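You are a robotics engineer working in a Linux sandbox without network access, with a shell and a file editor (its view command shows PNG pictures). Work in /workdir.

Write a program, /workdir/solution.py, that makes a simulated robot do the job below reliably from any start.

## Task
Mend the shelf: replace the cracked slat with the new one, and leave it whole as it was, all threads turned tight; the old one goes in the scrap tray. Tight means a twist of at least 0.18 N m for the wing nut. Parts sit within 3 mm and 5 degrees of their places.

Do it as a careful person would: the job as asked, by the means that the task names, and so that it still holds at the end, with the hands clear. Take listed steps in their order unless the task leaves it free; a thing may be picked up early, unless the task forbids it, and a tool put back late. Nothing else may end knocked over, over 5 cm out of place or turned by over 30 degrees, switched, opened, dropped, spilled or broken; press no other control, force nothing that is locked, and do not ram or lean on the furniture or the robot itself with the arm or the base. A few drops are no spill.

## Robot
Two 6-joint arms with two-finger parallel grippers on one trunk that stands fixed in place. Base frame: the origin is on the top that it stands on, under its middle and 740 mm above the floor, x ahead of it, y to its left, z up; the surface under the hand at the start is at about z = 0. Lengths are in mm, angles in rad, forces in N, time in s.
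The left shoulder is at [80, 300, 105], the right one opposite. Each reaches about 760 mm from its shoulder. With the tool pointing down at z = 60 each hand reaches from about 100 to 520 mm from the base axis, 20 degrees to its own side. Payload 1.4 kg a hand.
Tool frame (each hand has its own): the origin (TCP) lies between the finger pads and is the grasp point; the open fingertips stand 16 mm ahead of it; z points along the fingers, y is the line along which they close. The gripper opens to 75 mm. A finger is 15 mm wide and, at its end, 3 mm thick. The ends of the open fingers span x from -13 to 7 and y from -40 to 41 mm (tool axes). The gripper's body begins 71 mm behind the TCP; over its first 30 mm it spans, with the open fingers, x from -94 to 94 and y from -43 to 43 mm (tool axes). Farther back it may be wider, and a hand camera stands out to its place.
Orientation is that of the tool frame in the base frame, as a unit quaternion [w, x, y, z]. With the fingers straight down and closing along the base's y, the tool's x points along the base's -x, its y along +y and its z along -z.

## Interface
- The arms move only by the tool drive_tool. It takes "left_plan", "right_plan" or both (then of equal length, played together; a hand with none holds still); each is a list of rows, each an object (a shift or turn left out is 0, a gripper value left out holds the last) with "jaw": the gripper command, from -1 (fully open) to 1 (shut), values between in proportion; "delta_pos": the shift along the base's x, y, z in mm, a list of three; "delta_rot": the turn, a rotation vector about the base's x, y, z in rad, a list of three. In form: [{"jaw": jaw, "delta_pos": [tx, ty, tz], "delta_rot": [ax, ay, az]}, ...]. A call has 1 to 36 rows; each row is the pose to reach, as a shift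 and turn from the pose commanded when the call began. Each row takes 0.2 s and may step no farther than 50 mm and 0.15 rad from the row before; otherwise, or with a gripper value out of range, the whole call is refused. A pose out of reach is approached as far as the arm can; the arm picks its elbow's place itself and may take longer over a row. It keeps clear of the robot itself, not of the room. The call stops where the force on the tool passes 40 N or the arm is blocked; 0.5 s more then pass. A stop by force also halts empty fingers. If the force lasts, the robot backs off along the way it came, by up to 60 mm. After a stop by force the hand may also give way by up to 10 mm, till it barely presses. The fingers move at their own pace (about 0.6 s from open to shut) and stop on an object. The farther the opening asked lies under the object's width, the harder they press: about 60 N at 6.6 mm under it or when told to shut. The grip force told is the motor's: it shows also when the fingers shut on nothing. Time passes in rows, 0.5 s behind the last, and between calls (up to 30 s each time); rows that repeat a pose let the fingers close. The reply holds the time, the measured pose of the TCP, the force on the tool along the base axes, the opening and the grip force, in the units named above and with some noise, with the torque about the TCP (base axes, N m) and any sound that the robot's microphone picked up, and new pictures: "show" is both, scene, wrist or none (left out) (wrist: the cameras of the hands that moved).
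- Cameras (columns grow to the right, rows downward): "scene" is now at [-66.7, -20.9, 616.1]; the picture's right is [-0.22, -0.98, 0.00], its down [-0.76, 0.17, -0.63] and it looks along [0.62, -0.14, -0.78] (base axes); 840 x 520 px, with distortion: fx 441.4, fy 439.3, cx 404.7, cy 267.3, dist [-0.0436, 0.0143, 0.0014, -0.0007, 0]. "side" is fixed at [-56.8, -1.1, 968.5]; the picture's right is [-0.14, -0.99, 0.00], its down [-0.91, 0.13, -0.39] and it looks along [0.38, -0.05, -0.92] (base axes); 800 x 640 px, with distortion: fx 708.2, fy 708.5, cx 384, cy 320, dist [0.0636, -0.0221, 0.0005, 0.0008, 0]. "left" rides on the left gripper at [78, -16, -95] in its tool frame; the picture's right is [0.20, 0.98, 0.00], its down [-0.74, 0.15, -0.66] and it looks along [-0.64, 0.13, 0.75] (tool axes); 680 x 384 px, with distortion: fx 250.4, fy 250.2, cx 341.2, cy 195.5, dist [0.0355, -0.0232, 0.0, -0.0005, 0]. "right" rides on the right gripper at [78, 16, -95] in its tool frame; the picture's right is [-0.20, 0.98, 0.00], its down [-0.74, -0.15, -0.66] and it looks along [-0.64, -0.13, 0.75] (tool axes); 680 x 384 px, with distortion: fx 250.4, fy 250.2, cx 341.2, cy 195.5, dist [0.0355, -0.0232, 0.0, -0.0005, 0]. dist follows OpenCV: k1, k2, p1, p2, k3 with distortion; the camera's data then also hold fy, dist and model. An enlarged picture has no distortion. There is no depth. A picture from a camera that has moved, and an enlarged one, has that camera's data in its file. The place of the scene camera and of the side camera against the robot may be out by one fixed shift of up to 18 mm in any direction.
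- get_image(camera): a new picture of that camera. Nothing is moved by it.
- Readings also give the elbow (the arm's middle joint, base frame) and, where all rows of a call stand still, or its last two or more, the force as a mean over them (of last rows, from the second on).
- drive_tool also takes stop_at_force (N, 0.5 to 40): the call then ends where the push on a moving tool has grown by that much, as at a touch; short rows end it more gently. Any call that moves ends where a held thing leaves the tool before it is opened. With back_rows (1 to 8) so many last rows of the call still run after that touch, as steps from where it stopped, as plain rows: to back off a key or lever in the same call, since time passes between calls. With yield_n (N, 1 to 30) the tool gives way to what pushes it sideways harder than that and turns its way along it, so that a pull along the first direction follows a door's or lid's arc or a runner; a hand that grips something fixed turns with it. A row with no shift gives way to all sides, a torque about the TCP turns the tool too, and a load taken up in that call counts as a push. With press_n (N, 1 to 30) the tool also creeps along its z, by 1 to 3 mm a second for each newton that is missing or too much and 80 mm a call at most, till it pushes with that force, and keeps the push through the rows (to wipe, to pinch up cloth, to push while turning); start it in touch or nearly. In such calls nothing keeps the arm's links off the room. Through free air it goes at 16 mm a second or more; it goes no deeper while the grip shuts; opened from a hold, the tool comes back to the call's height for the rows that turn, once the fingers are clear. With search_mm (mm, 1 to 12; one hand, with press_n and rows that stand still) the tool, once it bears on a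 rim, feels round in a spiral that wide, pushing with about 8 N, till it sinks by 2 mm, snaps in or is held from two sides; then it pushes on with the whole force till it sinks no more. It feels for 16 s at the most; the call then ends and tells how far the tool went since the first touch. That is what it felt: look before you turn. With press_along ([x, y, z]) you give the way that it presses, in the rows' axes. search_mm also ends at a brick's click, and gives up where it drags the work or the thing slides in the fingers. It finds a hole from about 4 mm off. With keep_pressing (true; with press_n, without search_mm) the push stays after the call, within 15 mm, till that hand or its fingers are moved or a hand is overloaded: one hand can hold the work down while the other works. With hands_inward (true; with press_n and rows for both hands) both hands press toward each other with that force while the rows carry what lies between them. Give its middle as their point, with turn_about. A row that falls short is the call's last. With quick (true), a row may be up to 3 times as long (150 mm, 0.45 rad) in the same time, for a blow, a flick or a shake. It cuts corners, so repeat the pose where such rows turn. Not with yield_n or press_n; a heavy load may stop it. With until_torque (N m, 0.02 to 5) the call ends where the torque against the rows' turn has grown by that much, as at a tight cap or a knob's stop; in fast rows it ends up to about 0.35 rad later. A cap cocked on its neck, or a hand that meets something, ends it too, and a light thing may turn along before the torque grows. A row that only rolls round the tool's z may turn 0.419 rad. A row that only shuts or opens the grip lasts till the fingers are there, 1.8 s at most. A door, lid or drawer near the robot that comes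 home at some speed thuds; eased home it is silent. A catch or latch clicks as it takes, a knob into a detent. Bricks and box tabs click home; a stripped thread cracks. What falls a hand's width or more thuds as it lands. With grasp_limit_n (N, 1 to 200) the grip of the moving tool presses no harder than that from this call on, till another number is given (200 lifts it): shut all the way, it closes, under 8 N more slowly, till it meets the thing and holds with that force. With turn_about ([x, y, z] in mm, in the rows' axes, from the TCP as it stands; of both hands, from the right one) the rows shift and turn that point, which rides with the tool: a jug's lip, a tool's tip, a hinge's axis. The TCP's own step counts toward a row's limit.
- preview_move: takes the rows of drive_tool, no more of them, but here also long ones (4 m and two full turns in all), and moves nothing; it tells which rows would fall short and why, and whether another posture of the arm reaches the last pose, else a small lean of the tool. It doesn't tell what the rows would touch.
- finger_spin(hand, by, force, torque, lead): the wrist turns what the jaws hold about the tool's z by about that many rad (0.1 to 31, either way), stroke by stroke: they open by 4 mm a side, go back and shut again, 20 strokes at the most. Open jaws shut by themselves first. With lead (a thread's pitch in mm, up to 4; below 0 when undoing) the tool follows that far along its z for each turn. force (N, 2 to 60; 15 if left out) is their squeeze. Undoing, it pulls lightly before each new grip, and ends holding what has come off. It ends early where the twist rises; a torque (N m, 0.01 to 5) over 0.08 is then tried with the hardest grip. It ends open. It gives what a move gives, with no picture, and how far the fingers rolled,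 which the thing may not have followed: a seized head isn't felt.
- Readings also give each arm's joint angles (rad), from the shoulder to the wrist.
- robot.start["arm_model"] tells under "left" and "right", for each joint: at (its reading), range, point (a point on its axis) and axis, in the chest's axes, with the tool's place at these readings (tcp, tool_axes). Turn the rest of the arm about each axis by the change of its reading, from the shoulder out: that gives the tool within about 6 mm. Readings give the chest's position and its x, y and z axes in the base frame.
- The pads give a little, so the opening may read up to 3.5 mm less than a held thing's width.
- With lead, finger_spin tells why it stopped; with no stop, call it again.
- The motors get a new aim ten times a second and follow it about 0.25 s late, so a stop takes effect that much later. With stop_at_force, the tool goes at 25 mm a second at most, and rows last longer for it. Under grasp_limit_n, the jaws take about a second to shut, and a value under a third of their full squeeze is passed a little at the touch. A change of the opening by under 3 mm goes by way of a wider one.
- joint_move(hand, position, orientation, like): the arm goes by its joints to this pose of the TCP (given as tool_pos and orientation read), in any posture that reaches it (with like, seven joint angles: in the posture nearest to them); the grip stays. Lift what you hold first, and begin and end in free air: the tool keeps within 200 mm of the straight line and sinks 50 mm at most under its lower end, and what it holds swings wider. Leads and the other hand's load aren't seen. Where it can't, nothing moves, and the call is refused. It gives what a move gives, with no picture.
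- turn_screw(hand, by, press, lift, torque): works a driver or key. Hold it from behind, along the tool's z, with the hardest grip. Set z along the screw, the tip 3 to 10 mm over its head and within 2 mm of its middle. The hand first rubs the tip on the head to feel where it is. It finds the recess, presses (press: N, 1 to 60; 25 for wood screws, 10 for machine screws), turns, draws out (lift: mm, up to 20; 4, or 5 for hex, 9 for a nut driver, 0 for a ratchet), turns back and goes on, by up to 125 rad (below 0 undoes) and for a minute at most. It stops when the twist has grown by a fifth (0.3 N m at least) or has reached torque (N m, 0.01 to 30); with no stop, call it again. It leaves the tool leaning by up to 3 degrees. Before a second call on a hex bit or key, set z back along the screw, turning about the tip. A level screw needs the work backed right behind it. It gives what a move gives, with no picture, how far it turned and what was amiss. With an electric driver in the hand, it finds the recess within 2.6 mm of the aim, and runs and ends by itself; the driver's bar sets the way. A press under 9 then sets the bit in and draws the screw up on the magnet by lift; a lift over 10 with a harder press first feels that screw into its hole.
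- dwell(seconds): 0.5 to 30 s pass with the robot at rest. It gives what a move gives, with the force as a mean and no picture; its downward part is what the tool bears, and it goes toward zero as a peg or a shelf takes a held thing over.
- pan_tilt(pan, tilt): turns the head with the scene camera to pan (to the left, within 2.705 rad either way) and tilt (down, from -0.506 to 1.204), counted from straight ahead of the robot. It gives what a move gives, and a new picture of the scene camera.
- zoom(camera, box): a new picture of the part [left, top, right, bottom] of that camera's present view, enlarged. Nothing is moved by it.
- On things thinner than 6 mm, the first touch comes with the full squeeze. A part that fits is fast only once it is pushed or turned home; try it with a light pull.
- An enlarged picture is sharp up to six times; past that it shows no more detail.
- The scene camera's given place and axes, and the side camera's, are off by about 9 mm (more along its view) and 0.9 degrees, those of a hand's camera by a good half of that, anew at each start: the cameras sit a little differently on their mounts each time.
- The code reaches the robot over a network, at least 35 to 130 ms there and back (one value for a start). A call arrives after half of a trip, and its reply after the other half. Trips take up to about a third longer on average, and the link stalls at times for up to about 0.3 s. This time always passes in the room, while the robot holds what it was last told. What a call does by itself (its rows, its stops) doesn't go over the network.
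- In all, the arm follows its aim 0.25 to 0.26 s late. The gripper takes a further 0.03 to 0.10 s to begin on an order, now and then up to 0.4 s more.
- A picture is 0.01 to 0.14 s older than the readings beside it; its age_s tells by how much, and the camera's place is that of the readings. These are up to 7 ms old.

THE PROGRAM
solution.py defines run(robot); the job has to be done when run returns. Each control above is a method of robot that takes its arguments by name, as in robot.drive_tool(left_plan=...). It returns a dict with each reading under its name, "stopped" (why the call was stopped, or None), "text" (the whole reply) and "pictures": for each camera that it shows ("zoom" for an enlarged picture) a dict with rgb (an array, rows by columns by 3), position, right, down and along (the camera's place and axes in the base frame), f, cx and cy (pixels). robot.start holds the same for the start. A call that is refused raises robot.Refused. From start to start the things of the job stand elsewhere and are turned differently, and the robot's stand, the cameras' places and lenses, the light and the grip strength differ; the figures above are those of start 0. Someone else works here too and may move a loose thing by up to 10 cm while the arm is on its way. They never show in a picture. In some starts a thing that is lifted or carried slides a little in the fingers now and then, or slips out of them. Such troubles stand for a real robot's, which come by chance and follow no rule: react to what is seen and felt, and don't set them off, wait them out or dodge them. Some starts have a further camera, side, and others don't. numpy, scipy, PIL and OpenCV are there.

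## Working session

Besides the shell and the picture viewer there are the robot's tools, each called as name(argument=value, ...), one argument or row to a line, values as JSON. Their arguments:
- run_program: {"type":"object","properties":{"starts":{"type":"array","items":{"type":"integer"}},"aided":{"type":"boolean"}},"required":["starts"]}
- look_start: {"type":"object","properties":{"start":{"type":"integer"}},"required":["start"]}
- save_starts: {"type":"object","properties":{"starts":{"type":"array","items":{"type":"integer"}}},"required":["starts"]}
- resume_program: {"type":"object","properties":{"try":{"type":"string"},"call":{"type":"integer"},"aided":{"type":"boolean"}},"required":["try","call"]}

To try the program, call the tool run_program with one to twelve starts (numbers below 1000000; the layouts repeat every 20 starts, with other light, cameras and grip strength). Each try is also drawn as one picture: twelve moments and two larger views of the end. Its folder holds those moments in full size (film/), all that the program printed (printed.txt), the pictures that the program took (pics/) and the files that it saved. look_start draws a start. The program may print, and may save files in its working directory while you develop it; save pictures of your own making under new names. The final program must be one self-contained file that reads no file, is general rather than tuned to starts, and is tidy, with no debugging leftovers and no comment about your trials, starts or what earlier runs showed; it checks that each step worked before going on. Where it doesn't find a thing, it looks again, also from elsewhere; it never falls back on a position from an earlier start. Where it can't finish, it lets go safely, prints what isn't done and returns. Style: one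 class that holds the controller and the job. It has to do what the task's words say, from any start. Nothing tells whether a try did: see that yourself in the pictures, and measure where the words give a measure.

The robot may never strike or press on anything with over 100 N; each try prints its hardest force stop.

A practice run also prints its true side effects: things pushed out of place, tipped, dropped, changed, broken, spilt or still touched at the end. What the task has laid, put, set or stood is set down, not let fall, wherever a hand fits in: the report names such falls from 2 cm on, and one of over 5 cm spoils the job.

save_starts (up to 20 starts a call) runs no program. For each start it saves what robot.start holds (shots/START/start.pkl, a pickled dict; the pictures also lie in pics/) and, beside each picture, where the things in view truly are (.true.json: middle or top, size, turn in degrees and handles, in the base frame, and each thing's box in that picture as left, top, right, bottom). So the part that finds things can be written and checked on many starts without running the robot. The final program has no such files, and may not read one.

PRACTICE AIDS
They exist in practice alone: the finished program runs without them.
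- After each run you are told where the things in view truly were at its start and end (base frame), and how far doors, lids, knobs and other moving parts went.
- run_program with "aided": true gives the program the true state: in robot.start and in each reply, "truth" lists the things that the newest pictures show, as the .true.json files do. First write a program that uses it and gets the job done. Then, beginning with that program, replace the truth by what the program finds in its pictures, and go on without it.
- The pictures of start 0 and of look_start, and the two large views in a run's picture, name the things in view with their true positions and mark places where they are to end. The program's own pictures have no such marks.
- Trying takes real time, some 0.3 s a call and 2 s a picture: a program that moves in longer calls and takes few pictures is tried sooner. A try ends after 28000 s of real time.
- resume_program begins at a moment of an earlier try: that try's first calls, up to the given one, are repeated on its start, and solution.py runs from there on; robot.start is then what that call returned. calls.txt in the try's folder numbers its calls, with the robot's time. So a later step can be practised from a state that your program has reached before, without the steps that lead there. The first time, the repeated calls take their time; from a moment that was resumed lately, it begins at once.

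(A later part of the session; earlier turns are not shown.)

run_program(
  starts=[196,197,198,199,200,201,202,203,207,209,211,214],
)

```text
start 196: the program ran to its end; ended at 2240 s after 946 calls; force stops 0; side effects: none; picture: runs/026_start196/film.png
truly, at the start (base frame, mm): slat middle [378.0, 52.0, 26.0], turned -90.0 degrees; slat middle [378.0, -14.0, 26.0], turned -90.0 degrees; slat middle [424.0, -301.0, 6.0], turned 94.0 degrees; slat middle [378.0, -146.0, 26.0], turned -90.0 degrees; holding batten middle [284.0, -47.0, 39.0], turned -90.0 degrees; spacer collar middle [284.0, -47.0, 50.0], turned -90.0 degrees; holding batten middle [472.0, -47.0, 39.0], turned -90.0 degrees; spacer collar middle [472.0, -47.0, 50.0], turned -90.0 degrees; wing nut middle [284.0, -47.0, 64.0], turned -90.0 degrees; wing nut middle [472.0, -47.0, 64.0], turned -90.0 degrees; cracked slat middle [378.0, -80.0, 26.0], turned -90.0 degrees; scrap top [383.0, 333.0, 4.0], turned -90.0 degrees; scrap tray middle [383.0, 333.0, 18.0], turned -90.0 degrees; shelf frame middle [378.0, -47.0, 32.0], turned -90.0 degrees; leaflet middle [631.0, 32.0, 133.0], turned -86.0 degrees
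truly, at the end (base frame, mm): slat middle [378.0, 52.0, 26.0], turned -90.0 degrees; slat middle [378.0, -14.0, 26.0], turned -90.0 degrees; slat middle [377.0, -80.0, 26.0], turned 90.0 degrees; slat middle [377.0, -146.0, 26.0], turned -90.0 degrees; holding batten middle [284.0, -47.0, 39.0], turned -90.0 degrees; spacer collar middle [284.0, -47.0, 50.0], turned -90.0 degrees; holding batten middle [471.0, -47.0, 39.0], turned -90.0 degrees; spacer collar middle [472.0, -47.0, 50.0], turned -91.0 degrees; wing nut middle [283.0, -46.0, 64.0], turned -128.0 degrees; wing nut middle [471.0, -47.0, 64.0], turned -15.0 degrees; cracked slat middle [378.0, 333.0, 10.0], turned -90.0 degrees; scrap top [383.0, 333.0, 4.0], turned -90.0 degrees; scrap tray middle [383.0, 333.0, 18.0], turned -90.0 degrees; shelf frame middle [377.0, -47.0, 32.0], turned -90.0 degrees; leaflet middle [631.0, 32.0, 133.0], turned -86.0 degrees
The shelf is mended.

start 197: the program ran to its end; ended at 2101 s after 876 calls; force stops 0; side effects: none; picture: runs/026_start197/film.png
truly, at the start (base frame, mm): slat middle [378.0, 52.0, 26.0], turned -90.0 degrees; slat middle [378.0, -14.0, 26.0], turned -90.0 degrees; slat middle [374.0, -403.0, 6.0], turned 141.0 degrees; slat middle [378.0, -146.0, 26.0], turned -90.0 degrees; holding batten middle [284.0, -47.0, 39.0], turned -90.0 degrees; spacer collar middle [284.0, -47.0, 50.0], turned -90.0 degrees; holding batten middle [472.0, -47.0, 39.0], turned -90.0 degrees; spacer collar middle [472.0, -47.0, 50.0], turned -90.0 degrees; wing nut middle [284.0, -47.0, 64.0], turned -90.0 degrees; wing nut middle [472.0, -47.0, 64.0], turned -90.0 degrees; cracked slat middle [378.0, -80.0, 26.0], turned -90.0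 degrees; scrap top [383.0, 333.0, 4.0], turned -90.0 degrees; scrap tray middle [383.0, 333.0, 18.0], turned -90.0 degrees; shelf frame middle [378.0, -47.0, 32.0], turned -90.0 degrees; leaflet middle [636.0, -80.0, 133.0], turned -94.0 degrees
truly, at the end (base frame, mm): slat middle [378.0, 52.0, 26.0], turned -90.0 degrees; slat middle [378.0, -14.0, 26.0], turned -90.0 degrees; slat middle [377.0, -80.0, 26.0], turned 90.0 degrees; slat middle [377.0, -146.0, 26.0], turned -90.0 degrees; holding batten middle [284.0, -47.0, 39.0], turned -90.0 degrees; spacer collar middle [283.0, -47.0, 50.0], turned -87.0 degrees; holding batten middle [471.0, -47.0, 39.0], turned -90.0 degrees; spacer collar middle [471.0, -47.0, 50.0], turned -91.0 degrees; wing nut middle [283.0, -47.0, 64.0], turned 3.0 degrees; wing nut middle [471.0, -47.0, 64.0], turned -156.0 degrees; cracked slat middle [376.0, 336.0, 10.0], turned -90.0 degrees; scrap top [383.0, 333.0, 4.0], turned -90.0 degrees; scrap tray middle [383.0, 333.0, 18.0], turned -90.0 degrees; shelf frame middle [377.0, -47.0, 32.0], turned -90.0 degrees
The shelf is mended.

start 198: the program ran to its end; ended at 2273 s after 955 calls; force stops 0; side effects: none; picture: runs/026_start198/film.png
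truly, at the start (base frame, mm): slat middle [378.0, 102.0, 26.0], turned -90.0 degrees; slat middle [378.0, 36.0, 26.0], turned -90.0 degrees; slat middle [259.0, -246.0, 6.0], turned 58.0 degrees; slat middle [378.0, -96.0, 26.0], turned -90.0 degrees; holding batten middle [284.0, 3.0, 39.0], turned -90.0 degrees; spacer collar middle [284.0, 3.0, 50.0], turned -90.0 degrees; holding batten middle [472.0, 3.0, 39.0], turned -90.0 degrees; spacer collar middle [472.0, 3.0, 50.0], turned -90.0 degrees; wing nut middle [284.0, 3.0, 64.0], turned -90.0 degrees; wing nut middle [472.0, 3.0, 64.0], turned -90.0 degrees; cracked slat middle [378.0, -30.0, 26.0], turned -90.0 degrees; scrap top [383.0, 383.0, 4.0], turned -90.0 degrees; scrap tray middle [383.0, 383.0, 18.0], turned -90.0 degrees; leaflet middle [626.0, -84.0, 133.0], turned -88.0 degrees; shelf frame middle [378.0, 3.0, 32.0], turned -90.0 degrees
truly, at the end (base frame, mm): slat middle [377.0, 103.0, 26.0], turned -90.0 degrees; slat middle [378.0, 37.0, 26.0], turned -90.0 degrees; slat middle [378.0, -29.0, 26.0], turned 90.0 degrees; slat middle [378.0, -95.0, 26.0], turned -90.0 degrees; holding batten middle [284.0, 4.0, 39.0], turned -90.0 degrees; spacer collar middle [284.0, 4.0, 50.0], turned -90.0 degrees; holding batten middle [472.0, 4.0, 39.0], turned -90.0 degrees; spacer collar middle [472.0, 4.0, 50.0], turned -97.0 degrees; wing nut middle [284.0, 4.0, 64.0], turned -127.0 degrees; wing nut middle [472.0, 4.0, 64.0], turned -84.0 degrees; cracked slat middle [379.0, 384.0, 10.0], turned -90.0 degrees; scrap top [383.0, 383.0, 4.0], turned -90.0 degrees; scrap tray middle [383.0, 383.0, 18.0], turned -90.0 degrees; shelf frame middle [378.0, 4.0, 32.0], turned -90.0 degrees; leaflet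 middle [626.0, -84.0, 133.0], turned -88.0 degrees
Looking again: the fingers missed the wing nut.
The shelf is mended.

start 199: the program ran to its end; ended at 2058 s after 808 calls; force stops 0; side effects: none; picture: runs/026_start199/film.png
truly, at the start (base frame, mm): slat middle [378.0, 2.0, 26.0], turned -90.0 degrees; slat middle [378.0, -64.0, 26.0], turned -90.0 degrees; slat middle [465.0, -400.0, 6.0], turned 90.0 degrees; slat middle [378.0, -196.0, 26.0], turned -90.0 degrees; holding batten middle [284.0, -97.0, 39.0], turned -90.0 degrees; spacer collar middle [284.0, -97.0, 50.0], turned -90.0 degrees; holding batten middle [472.0, -97.0, 39.0], turned -90.0 degrees; spacer collar middle [472.0, -97.0, 50.0], turned -90.0 degrees; wing nut middle [284.0, -97.0, 64.0], turned -90.0 degrees; wing nut middle [472.0, -97.0, 64.0], turned -90.0 degrees; cracked slat middle [378.0, -130.0, 26.0], turned -90.0 degrees; scrap top [383.0, 283.0, 4.0], turned -90.0 degrees; scrap tray middle [383.0, 283.0, 18.0], turned -90.0 degrees; shelf frame middle [378.0, -97.0, 32.0], turned -90.0 degrees; leaflet middle [643.0, -77.0, 133.0], turned -92.0 degrees
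truly, at the end (base frame, mm): slat middle [378.0, 3.0, 26.0], turned -90.0 degrees; slat middle [378.0, -63.0, 26.0], turned -90.0 degrees; slat middle [377.0, -129.0, 26.0], turned 90.0 degrees; slat middle [378.0, -195.0, 26.0], turned -90.0 degrees; holding batten middle [284.0, -96.0, 39.0], turned -90.0 degrees; spacer collar middle [284.0, -96.0, 50.0], turned -91.0 degrees; holding batten middle [472.0, -96.0, 39.0], turned -90.0 degrees; spacer collar middle [471.0, -96.0, 50.0], turned -90.0 degrees; wing nut middle [283.0, -96.0, 64.0], turned -40.0 degrees; wing nut middle [471.0, -96.0, 64.0], turned -157.0 degrees; cracked slat middle [384.0, 290.0, 10.0], turned -90.0 degrees; scrap top [383.0, 283.0, 4.0], turned -90.0 degrees; scrap tray middle [383.0, 283.0, 18.0], turned -90.0 degrees; shelf frame middle [377.0, -96.0, 32.0], turned -90.0 degrees
The shelf is mended.

start 200: the program ran to its end; ended at 1959 s after 716 calls; force stops 0; side effects: none; picture: runs/026_start200/film.png
truly, at the start (base frame, mm): slat middle [328.0, 2.0, 26.0], turned -90.0 degrees; slat middle [328.0, -64.0, 26.0], turned -90.0 degrees; slat middle [286.0, -353.0, 6.0], turned 105.0 degrees; slat middle [328.0, -196.0, 26.0], turned -90.0 degrees; holding batten middle [234.0, -97.0, 39.0], turned -90.0 degrees; spacer collar middle [234.0, -97.0, 50.0], turned -90.0 degrees; holding batten middle [422.0, -97.0, 39.0], turned -90.0 degrees; spacer collar middle [422.0, -97.0, 50.0], turned -90.0 degrees; wing nut middle [234.0, -97.0, 64.0], turned -90.0 degrees; wing nut middle [422.0, -97.0, 64.0], turned -90.0 degrees; cracked slat middle [328.0, -130.0, 26.0], turned -90.0 degrees; scrap top [333.0, 283.0, 4.0], turned -90.0 degrees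; scrap tray middle [333.0, 283.0, 18.0], turned -90.0 degrees; shelf frame middle [328.0, -97.0, 32.0], turned -90.0 degrees; leaflet middle [585.0, -69.0, 133.0], turned -92.0 degrees
truly, at the end (base frame, mm): slat middle [328.0, 3.0, 26.0], turned -90.0 degrees; slat middle [327.0, -63.0, 26.0], turned -90.0 degrees; slat middle [327.0, -129.0, 26.0], turned 90.0 degrees; slat middle [327.0, -195.0, 26.0], turned -90.0 degrees; holding batten middle [233.0, -96.0, 39.0], turned -90.0 degrees; spacer collar middle [234.0, -96.0, 50.0], turned -90.0 degrees; holding batten middle [422.0, -96.0, 39.0], turned -90.0 degrees; spacer collar middle [421.0, -96.0, 50.0], turned -90.0 degrees; wing nut middle [233.0, -96.0, 64.0], turned -38.0 degrees; wing nut middle [421.0, -96.0, 64.0], turned 52.0 degrees; cracked slat middle [340.0, 285.0, 10.0], turned -90.0 degrees; scrap top [333.0, 283.0, 4.0], turned -90.0 degrees; scrap tray middle [333.0, 283.0, 18.0], turned -90.0 degrees; shelf frame middle [327.0, -96.0, 32.0], turned -90.0 degrees; leaflet middle [585.0, -69.0, 133.0], turned -92.0 degrees
The shelf is mended.

start 201: the program ran to its end; ended at 2202 s after 865 calls; force stops 1, the hardest at 40 N; side effects: none; picture: runs/026_start201/film.png
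truly, at the start (base frame, mm): slat middle [328.0, 102.0, 26.0], turned -90.0 degrees; slat middle [328.0, 36.0, 26.0], turned -90.0 degrees; slat middle [349.0, -345.0, 6.0], turned 162.0 degrees; slat middle [328.0, -96.0, 26.0], turned -90.0 degrees; holding batten middle [234.0, 3.0, 39.0], turned -90.0 degrees; spacer collar middle [234.0, 3.0, 50.0], turned -90.0 degrees; holding batten middle [422.0, 3.0, 39.0], turned -90.0 degrees; spacer collar middle [422.0, 3.0, 50.0], turned -90.0 degrees; wing nut middle [234.0, 3.0, 64.0], turned -90.0 degrees; wing nut middle [422.0, 3.0, 64.0], turned -90.0 degrees; cracked slat middle [328.0, -30.0, 26.0], turned -90.0 degrees; scrap top [333.0, 383.0, 4.0], turned -90.0 degrees; scrap tray middle [333.0, 383.0, 18.0], turned -90.0 degrees; shelf frame middle [328.0, 3.0, 32.0], turned -90.0 degrees; leaflet middle [584.0, -6.0, 133.0], turned -90.0 degrees
truly, at the end (base frame, mm): slat middle [328.0, 103.0, 26.0], turned -90.0 degrees; slat middle [328.0, 37.0, 26.0], turned -90.0 degrees; slat middle [327.0, -29.0, 26.0], turned 90.0 degrees; slat middle [327.0, -95.0, 26.0], turned -90.0 degrees; holding batten middle [234.0, 4.0, 39.0], turned -90.0 degrees; spacer collar middle [234.0, 4.0, 50.0], turned -92.0 degrees; holding batten middle [422.0, 4.0, 39.0], turned -90.0 degrees; spacer collar middle [422.0, 3.0, 50.0], turned -92.0 degrees; wing nut middle [234.0, 4.0, 64.0], turned -128.0 degrees; wing nut middle [422.0, 3.0, 64.0], turned -178.0 degrees; cracked slat middle [337.0, 380.0, 10.0], turned -90.0 degrees; scrap top [333.0, 383.0, 4.0], turned -90.0 degrees; scrap tray middle [333.0, 383.0, 18.0], turned -90.0 degrees; shelf frame middle [328.0, 3.0, 32.0], turned -90.0 degrees; leaflet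 middle [584.0, -6.0, 133.0], turned -90.0 degrees
Looking again: the slat is not where it was.
The shelf is mended.

start 202: the program ran to its end; ended at 1963 s after 742 calls; force stops 0; side effects: none; picture: runs/026_start202/film.png
truly, at the start (base frame, mm): slat middle [378.0, -48.0, 26.0], turned -90.0 degrees; slat middle [378.0, -114.0, 26.0], turned -90.0 degrees; slat middle [196.0, -429.0, 6.0], turned 102.0 degrees; slat middle [378.0, -246.0, 26.0], turned -90.0 degrees; holding batten middle [284.0, -147.0, 39.0], turned -90.0 degrees; spacer collar middle [284.0, -147.0, 50.0], turned -90.0 degrees; holding batten middle [472.0, -147.0, 39.0], turned -90.0 degrees; spacer collar middle [472.0, -147.0, 50.0], turned -90.0 degrees; wing nut middle [284.0, -147.0, 64.0], turned -90.0 degrees; wing nut middle [472.0, -147.0, 64.0], turned -90.0 degrees; cracked slat middle [378.0, -180.0, 26.0], turned -90.0 degrees; scrap top [383.0, 233.0, 4.0], turned -90.0 degrees; scrap tray middle [383.0, 233.0, 18.0], turned -90.0 degrees; shelf frame middle [378.0, -147.0, 32.0], turned -90.0 degrees; leaflet middle [629.0, -156.0, 133.0], turned -95.0 degrees
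truly, at the end (base frame, mm): slat middle [378.0, -48.0, 26.0], turned -90.0 degrees; slat middle [378.0, -113.0, 26.0], turned -90.0 degrees; slat middle [377.0, -179.0, 26.0], turned 90.0 degrees; slat middle [377.0, -245.0, 26.0], turned -90.0 degrees; holding batten middle [284.0, -147.0, 39.0], turned -90.0 degrees; spacer collar middle [284.0, -146.0, 50.0], turned -90.0 degrees; holding batten middle [472.0, -146.0, 39.0], turned -90.0 degrees; spacer collar middle [471.0, -146.0, 50.0], turned -91.0 degrees; wing nut middle [283.0, -146.0, 64.0], turned -134.0 degrees; wing nut middle [471.0, -147.0, 64.0], turned 10.0 degrees; cracked slat middle [389.0, 237.0, 10.0], turned -90.0 degrees; scrap top [383.0, 233.0, 4.0], turned -90.0 degrees; scrap tray middle [383.0, 233.0, 18.0], turned -90.0 degrees; shelf frame middle [377.0, -146.0, 32.0], turned -90.0 degrees
The shelf is mended.

start 203: the program ran to its end; ended at 2116 s after 841 calls; force stops 0; side effects: none; picture: runs/026_start203/film.png
truly, at the start (base frame, mm): slat middle [378.0, 52.0, 26.0], turned -90.0 degrees; slat middle [378.0, -14.0, 26.0], turned -90.0 degrees; slat middle [384.0, -401.0, 6.0], turned 37.0 degrees; slat middle [378.0, -146.0, 26.0], turned -90.0 degrees; holding batten middle [284.0, -47.0, 39.0], turned -90.0 degrees; spacer collar middle [284.0, -47.0, 50.0], turned -90.0 degrees; holding batten middle [472.0, -47.0, 39.0], turned -90.0 degrees; spacer collar middle [472.0, -47.0, 50.0], turned -90.0 degrees; wing nut middle [284.0, -47.0, 64.0], turned -90.0 degrees; wing nut middle [472.0, -47.0, 64.0], turned -90.0 degrees; cracked slat middle [378.0, -80.0, 26.0], turned -90.0 degrees; scrap top [383.0, 333.0, 4.0], turned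 -90.0 degrees; scrap tray middle [383.0, 333.0, 18.0], turned -90.0 degrees; shelf frame middle [378.0, -47.0, 32.0], turned -90.0 degrees; leaflet middle [624.0, -71.0, 133.0], turned -87.0 degrees
truly, at the end (base frame, mm): slat middle [378.0, 52.0, 26.0], turned -90.0 degrees; slat middle [378.0, -14.0, 26.0], turned -90.0 degrees; slat middle [377.0, -80.0, 26.0], turned 90.0 degrees; slat middle [377.0, -146.0, 26.0], turned -90.0 degrees; holding batten middle [284.0, -47.0, 39.0], turned -90.0 degrees; spacer collar middle [283.0, -46.0, 50.0], turned -86.0 degrees; holding batten middle [471.0, -47.0, 39.0], turned -90.0 degrees; spacer collar middle [471.0, -47.0, 50.0], turned -89.0 degrees; wing nut middle [283.0, -46.0, 64.0], turned -130.0 degrees; wing nut middle [471.0, -47.0, 64.0], turned -148.0 degrees; cracked slat middle [380.0, 329.0, 10.0], turned -90.0 degrees; scrap top [383.0, 333.0, 4.0], turned -90.0 degrees; scrap tray middle [383.0, 333.0, 18.0], turned -90.0 degrees; shelf frame middle [377.0, -47.0, 32.0], turned -90.0 degrees
Looking again: the fingers missed the wing nut.
The shelf is mended.

start 207: the program ran to its end; ended at 2132 s after 885 calls; force stops 0; side effects: none; picture: runs/026_start207/film.png
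truly, at the start (base frame, mm): slat middle [378.0, 52.0, 26.0], turned -90.0 degrees; slat middle [378.0, -14.0, 26.0], turned -90.0 degrees; slat middle [430.0, -363.0, 6.0], turned 1.0 degrees; slat middle [378.0, -146.0, 26.0], turned -90.0 degrees; holding batten middle [284.0, -47.0, 39.0], turned -90.0 degrees; spacer collar middle [284.0, -47.0, 50.0], turned -90.0 degrees; holding batten middle [472.0, -47.0, 39.0], turned -90.0 degrees; spacer collar middle [472.0, -47.0, 50.0], turned -90.0 degrees; wing nut middle [284.0, -47.0, 64.0], turned -90.0 degrees; wing nut middle [472.0, -47.0, 64.0], turned -90.0 degrees; cracked slat middle [378.0, -80.0, 26.0], turned -90.0 degrees; scrap top [383.0, 333.0, 4.0], turned -90.0 degrees; scrap tray middle [383.0, 333.0, 18.0], turned -90.0 degrees; shelf frame middle [378.0, -47.0, 32.0], turned -90.0 degrees; leaflet middle [631.0, -44.0, 133.0], turned -88.0 degrees
truly, at the end (base frame, mm): slat middle [379.0, 52.0, 26.0], turned -90.0 degrees; slat middle [378.0, -14.0, 26.0], turned -90.0 degrees; slat middle [378.0, -80.0, 26.0], turned 90.0 degrees; slat middle [377.0, -146.0, 26.0], turned -90.0 degrees; holding batten middle [284.0, -46.0, 39.0], turned -90.0 degrees; spacer collar middle [284.0, -47.0, 50.0], turned -91.0 degrees; holding batten middle [472.0, -47.0, 39.0], turned -90.0 degrees; spacer collar middle [472.0, -47.0, 50.0], turned -89.0 degrees; wing nut middle [284.0, -46.0, 64.0], turned -126.0 degrees; wing nut middle [472.0, -47.0, 64.0], turned -151.0 degrees; cracked slat middle [381.0, 333.0, 10.0], turned -90.0 degrees; scrap top [383.0, 333.0, 4.0], turned -90.0 degrees; scrap tray middle [383.0, 333.0, 18.0], turned -90.0 degrees; shelf frame middle [378.0, -46.0, 32.0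], turned -90.0 degrees
The shelf is mended.

start 209: the program ran to its end; ended at 2219 s after 914 calls; force stops 0; side effects: none; picture: runs/026_start209/film.png
truly, at the start (base frame, mm): slat middle [378.0, 52.0, 26.0], turned -90.0 degrees; slat middle [378.0, -14.0, 26.0], turned -90.0 degrees; slat middle [302.0, -313.0, 6.0], turned 45.0 degrees; slat middle [378.0, -146.0, 26.0], turned -90.0 degrees; holding batten middle [284.0, -47.0, 39.0], turned -90.0 degrees; spacer collar middle [284.0, -47.0, 50.0], turned -90.0 degrees; holding batten middle [472.0, -47.0, 39.0], turned -90.0 degrees; spacer collar middle [472.0, -47.0, 50.0], turned -90.0 degrees; wing nut middle [284.0, -47.0, 64.0], turned -90.0 degrees; wing nut middle [472.0, -47.0, 64.0], turned -90.0 degrees; cracked slat middle [378.0, -80.0, 26.0], turned -90.0 degrees; scrap top [383.0, 333.0, 4.0], turned -90.0 degrees; scrap tray middle [383.0, 333.0, 18.0], turned -90.0 degrees; shelf frame middle [378.0, -47.0, 32.0], turned -90.0 degrees; leaflet middle [633.0, -14.0, 133.0], turned -89.0 degrees
truly, at the end (base frame, mm): slat middle [378.0, 53.0, 26.0], turned -90.0 degrees; slat middle [378.0, -13.0, 26.0], turned -90.0 degrees; slat middle [377.0, -79.0, 26.0], turned 90.0 degrees; slat middle [378.0, -145.0, 26.0], turned -90.0 degrees; holding batten middle [284.0, -46.0, 39.0], turned -90.0 degrees; spacer collar middle [283.0, -46.0, 50.0], turned -91.0 degrees; holding batten middle [471.0, -45.0, 39.0], turned -90.0 degrees; spacer collar middle [471.0, -47.0, 50.0], turned -91.0 degrees; wing nut middle [283.0, -46.0, 64.0], turned -127.0 degrees; wing nut middle [471.0, -46.0, 64.0], turned -18.0 degrees; cracked slat middle [383.0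, 332.0, 10.0], turned -90.0 degrees; scrap top [383.0, 333.0, 4.0], turned -90.0 degrees; scrap tray middle [383.0, 333.0, 18.0], turned -90.0 degrees; shelf frame middle [377.0, -46.0, 32.0], turned -90.0 degrees
The shelf is mended.

start 211: the program ran to its end; ended at 2193 s after 928 calls; force stops 0; side effects: none; picture: runs/026_start211/film.png
truly, at the start (base frame, mm): slat middle [378.0, 102.0, 26.0], turned -90.0 degrees; slat middle [378.0, 36.0, 26.0], turned -90.0 degrees; slat middle [389.0, -287.0, 6.0], turned -111.0 degrees; slat middle [378.0, -96.0, 26.0], turned -90.0 degrees; holding batten middle [284.0, 3.0, 39.0], turned -90.0 degrees; spacer collar middle [284.0, 3.0, 50.0], turned -90.0 degrees; holding batten middle [472.0, 3.0, 39.0], turned -90.0 degrees; spacer collar middle [472.0, 3.0, 50.0], turned -90.0 degrees; wing nut middle [284.0, 3.0, 64.0], turned -90.0 degrees; wing nut middle [472.0, 3.0, 64.0], turned -90.0 degrees; cracked slat middle [378.0, -30.0, 26.0], turned -90.0 degrees; scrap top [383.0, 383.0, 4.0], turned -90.0 degrees; scrap tray middle [383.0, 383.0, 18.0], turned -90.0 degrees; shelf frame middle [378.0, 3.0, 32.0], turned -90.0 degrees; leaflet middle [628.0, -30.0, 133.0], turned -85.0 degrees
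truly, at the end (base frame, mm): slat middle [378.0, 103.0, 26.0], turned -90.0 degrees; slat middle [378.0, 37.0, 26.0], turned -90.0 degrees; slat middle [377.0, -29.0, 26.0], turned -90.0 degrees; slat middle [378.0, -95.0, 26.0], turned -90.0 degrees; holding batten middle [284.0, 4.0, 39.0], turned -90.0 degrees; spacer collar middle [283.0, 4.0, 50.0], turned -91.0 degrees; holding batten middle [471.0, 4.0, 39.0], turned -90.0 degrees; spacer collar middle [471.0, 5.0, 50.0], turned -92.0 degrees; wing nut middle [283.0, 4.0, 64.0], turned 112.0 degrees; wing nut middle [471.0, 4.0, 64.0], turned -110.0 degrees; cracked slat middle [382.0, 388.0, 10.0], turned -90.0 degrees; scrap top [383.0, 383.0, 4.0], turned -90.0 degrees; scrap tray middle [383.0, 383.0, 18.0], turned -90.0 degrees; shelf frame middle [377.0, 4.0, 32.0], turned -90.0 degrees
The shelf is mended.

start 214: the program ran to its end; ended at 2152 s after 903 calls; force stops 0; side effects: none; picture: runs/026_start214/film.png
truly, at the start (base frame, mm): slat middle [378.0, 52.0, 26.0], turned -90.0 degrees; slat middle [378.0, -14.0, 26.0], turned -90.0 degrees; slat middle [464.0, -393.0, 6.0], turned 47.0 degrees; slat middle [378.0, -146.0, 26.0], turned -90.0 degrees; holding batten middle [284.0, -47.0, 39.0], turned -90.0 degrees; spacer collar middle [284.0, -47.0, 50.0], turned -90.0 degrees; holding batten middle [472.0, -47.0, 39.0], turned -90.0 degrees; spacer collar middle [472.0, -47.0, 50.0], turned -90.0 degrees; wing nut middle [284.0, -47.0, 64.0], turned -90.0 degrees; wing nut middle [472.0, -47.0, 64.0], turned -90.0 degrees; cracked slat middle [378.0, -80.0, 26.0], turned -90.0 degrees; scrap top [383.0, 333.0, 4.0], turned -90.0 degrees; scrap tray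 middle [383.0, 333.0, 18.0], turned -90.0 degrees; shelf frame middle [378.0, -47.0, 32.0], turned -90.0 degrees; leaflet middle [622.0, -18.0, 133.0], turned -92.0 degrees
truly, at the end (base frame, mm): slat middle [377.0, 52.0, 26.0], turned -90.0 degrees; slat middle [377.0, -14.0, 26.0], turned -90.0 degrees; slat middle [377.0, -80.0, 26.0], turned 90.0 degrees; slat middle [377.0, -146.0, 26.0], turned -90.0 degrees; holding batten middle [283.0, -47.0, 39.0], turned -90.0 degrees; spacer collar middle [284.0, -47.0, 50.0], turned -91.0 degrees; holding batten middle [471.0, -47.0, 39.0], turned -90.0 degrees; spacer collar middle [471.0, -47.0, 50.0], turned -88.0 degrees; wing nut middle [283.0, -47.0, 64.0], turned 7.0 degrees; wing nut middle [471.0, -47.0, 64.0], turned -156.0 degrees; cracked slat middle [380.0, 340.0, 10.0], turned -90.0 degrees; scrap top [383.0, 333.0, 4.0], turned -90.0 degrees; scrap tray middle [383.0, 333.0, 18.0], turned -90.0 degrees; shelf frame middle [377.0, -47.0, 32.0], turned -90.0 degrees
Starting again: the wing nut is not where it was.
The shelf is mended.
```

View /workdir/runs/026_start201/film.png

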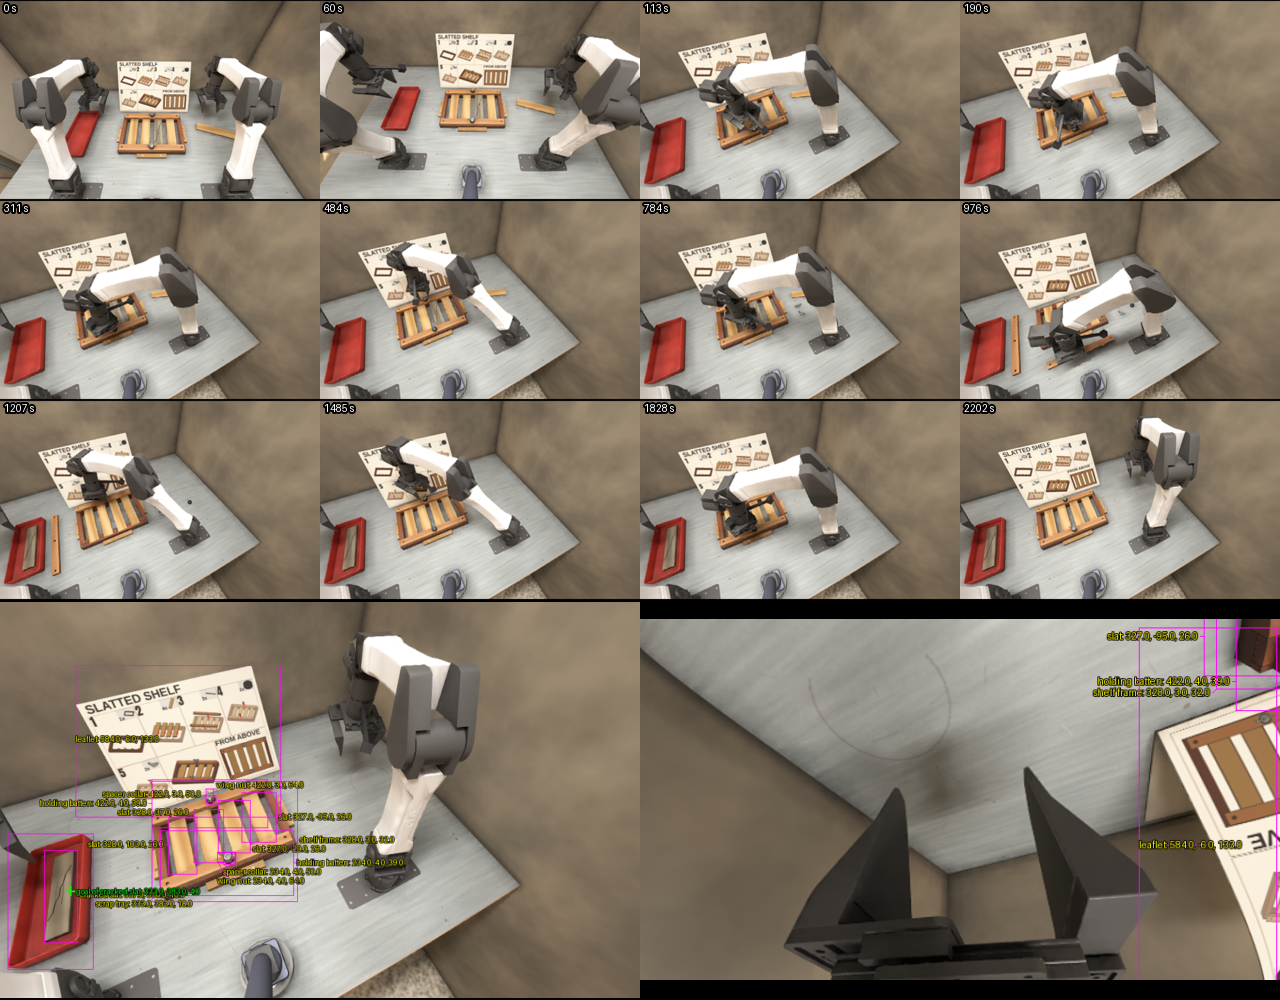

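```bash
cd /workdir && cmp solution.py dev/final_v024.py && echo same
```

```text
same
```

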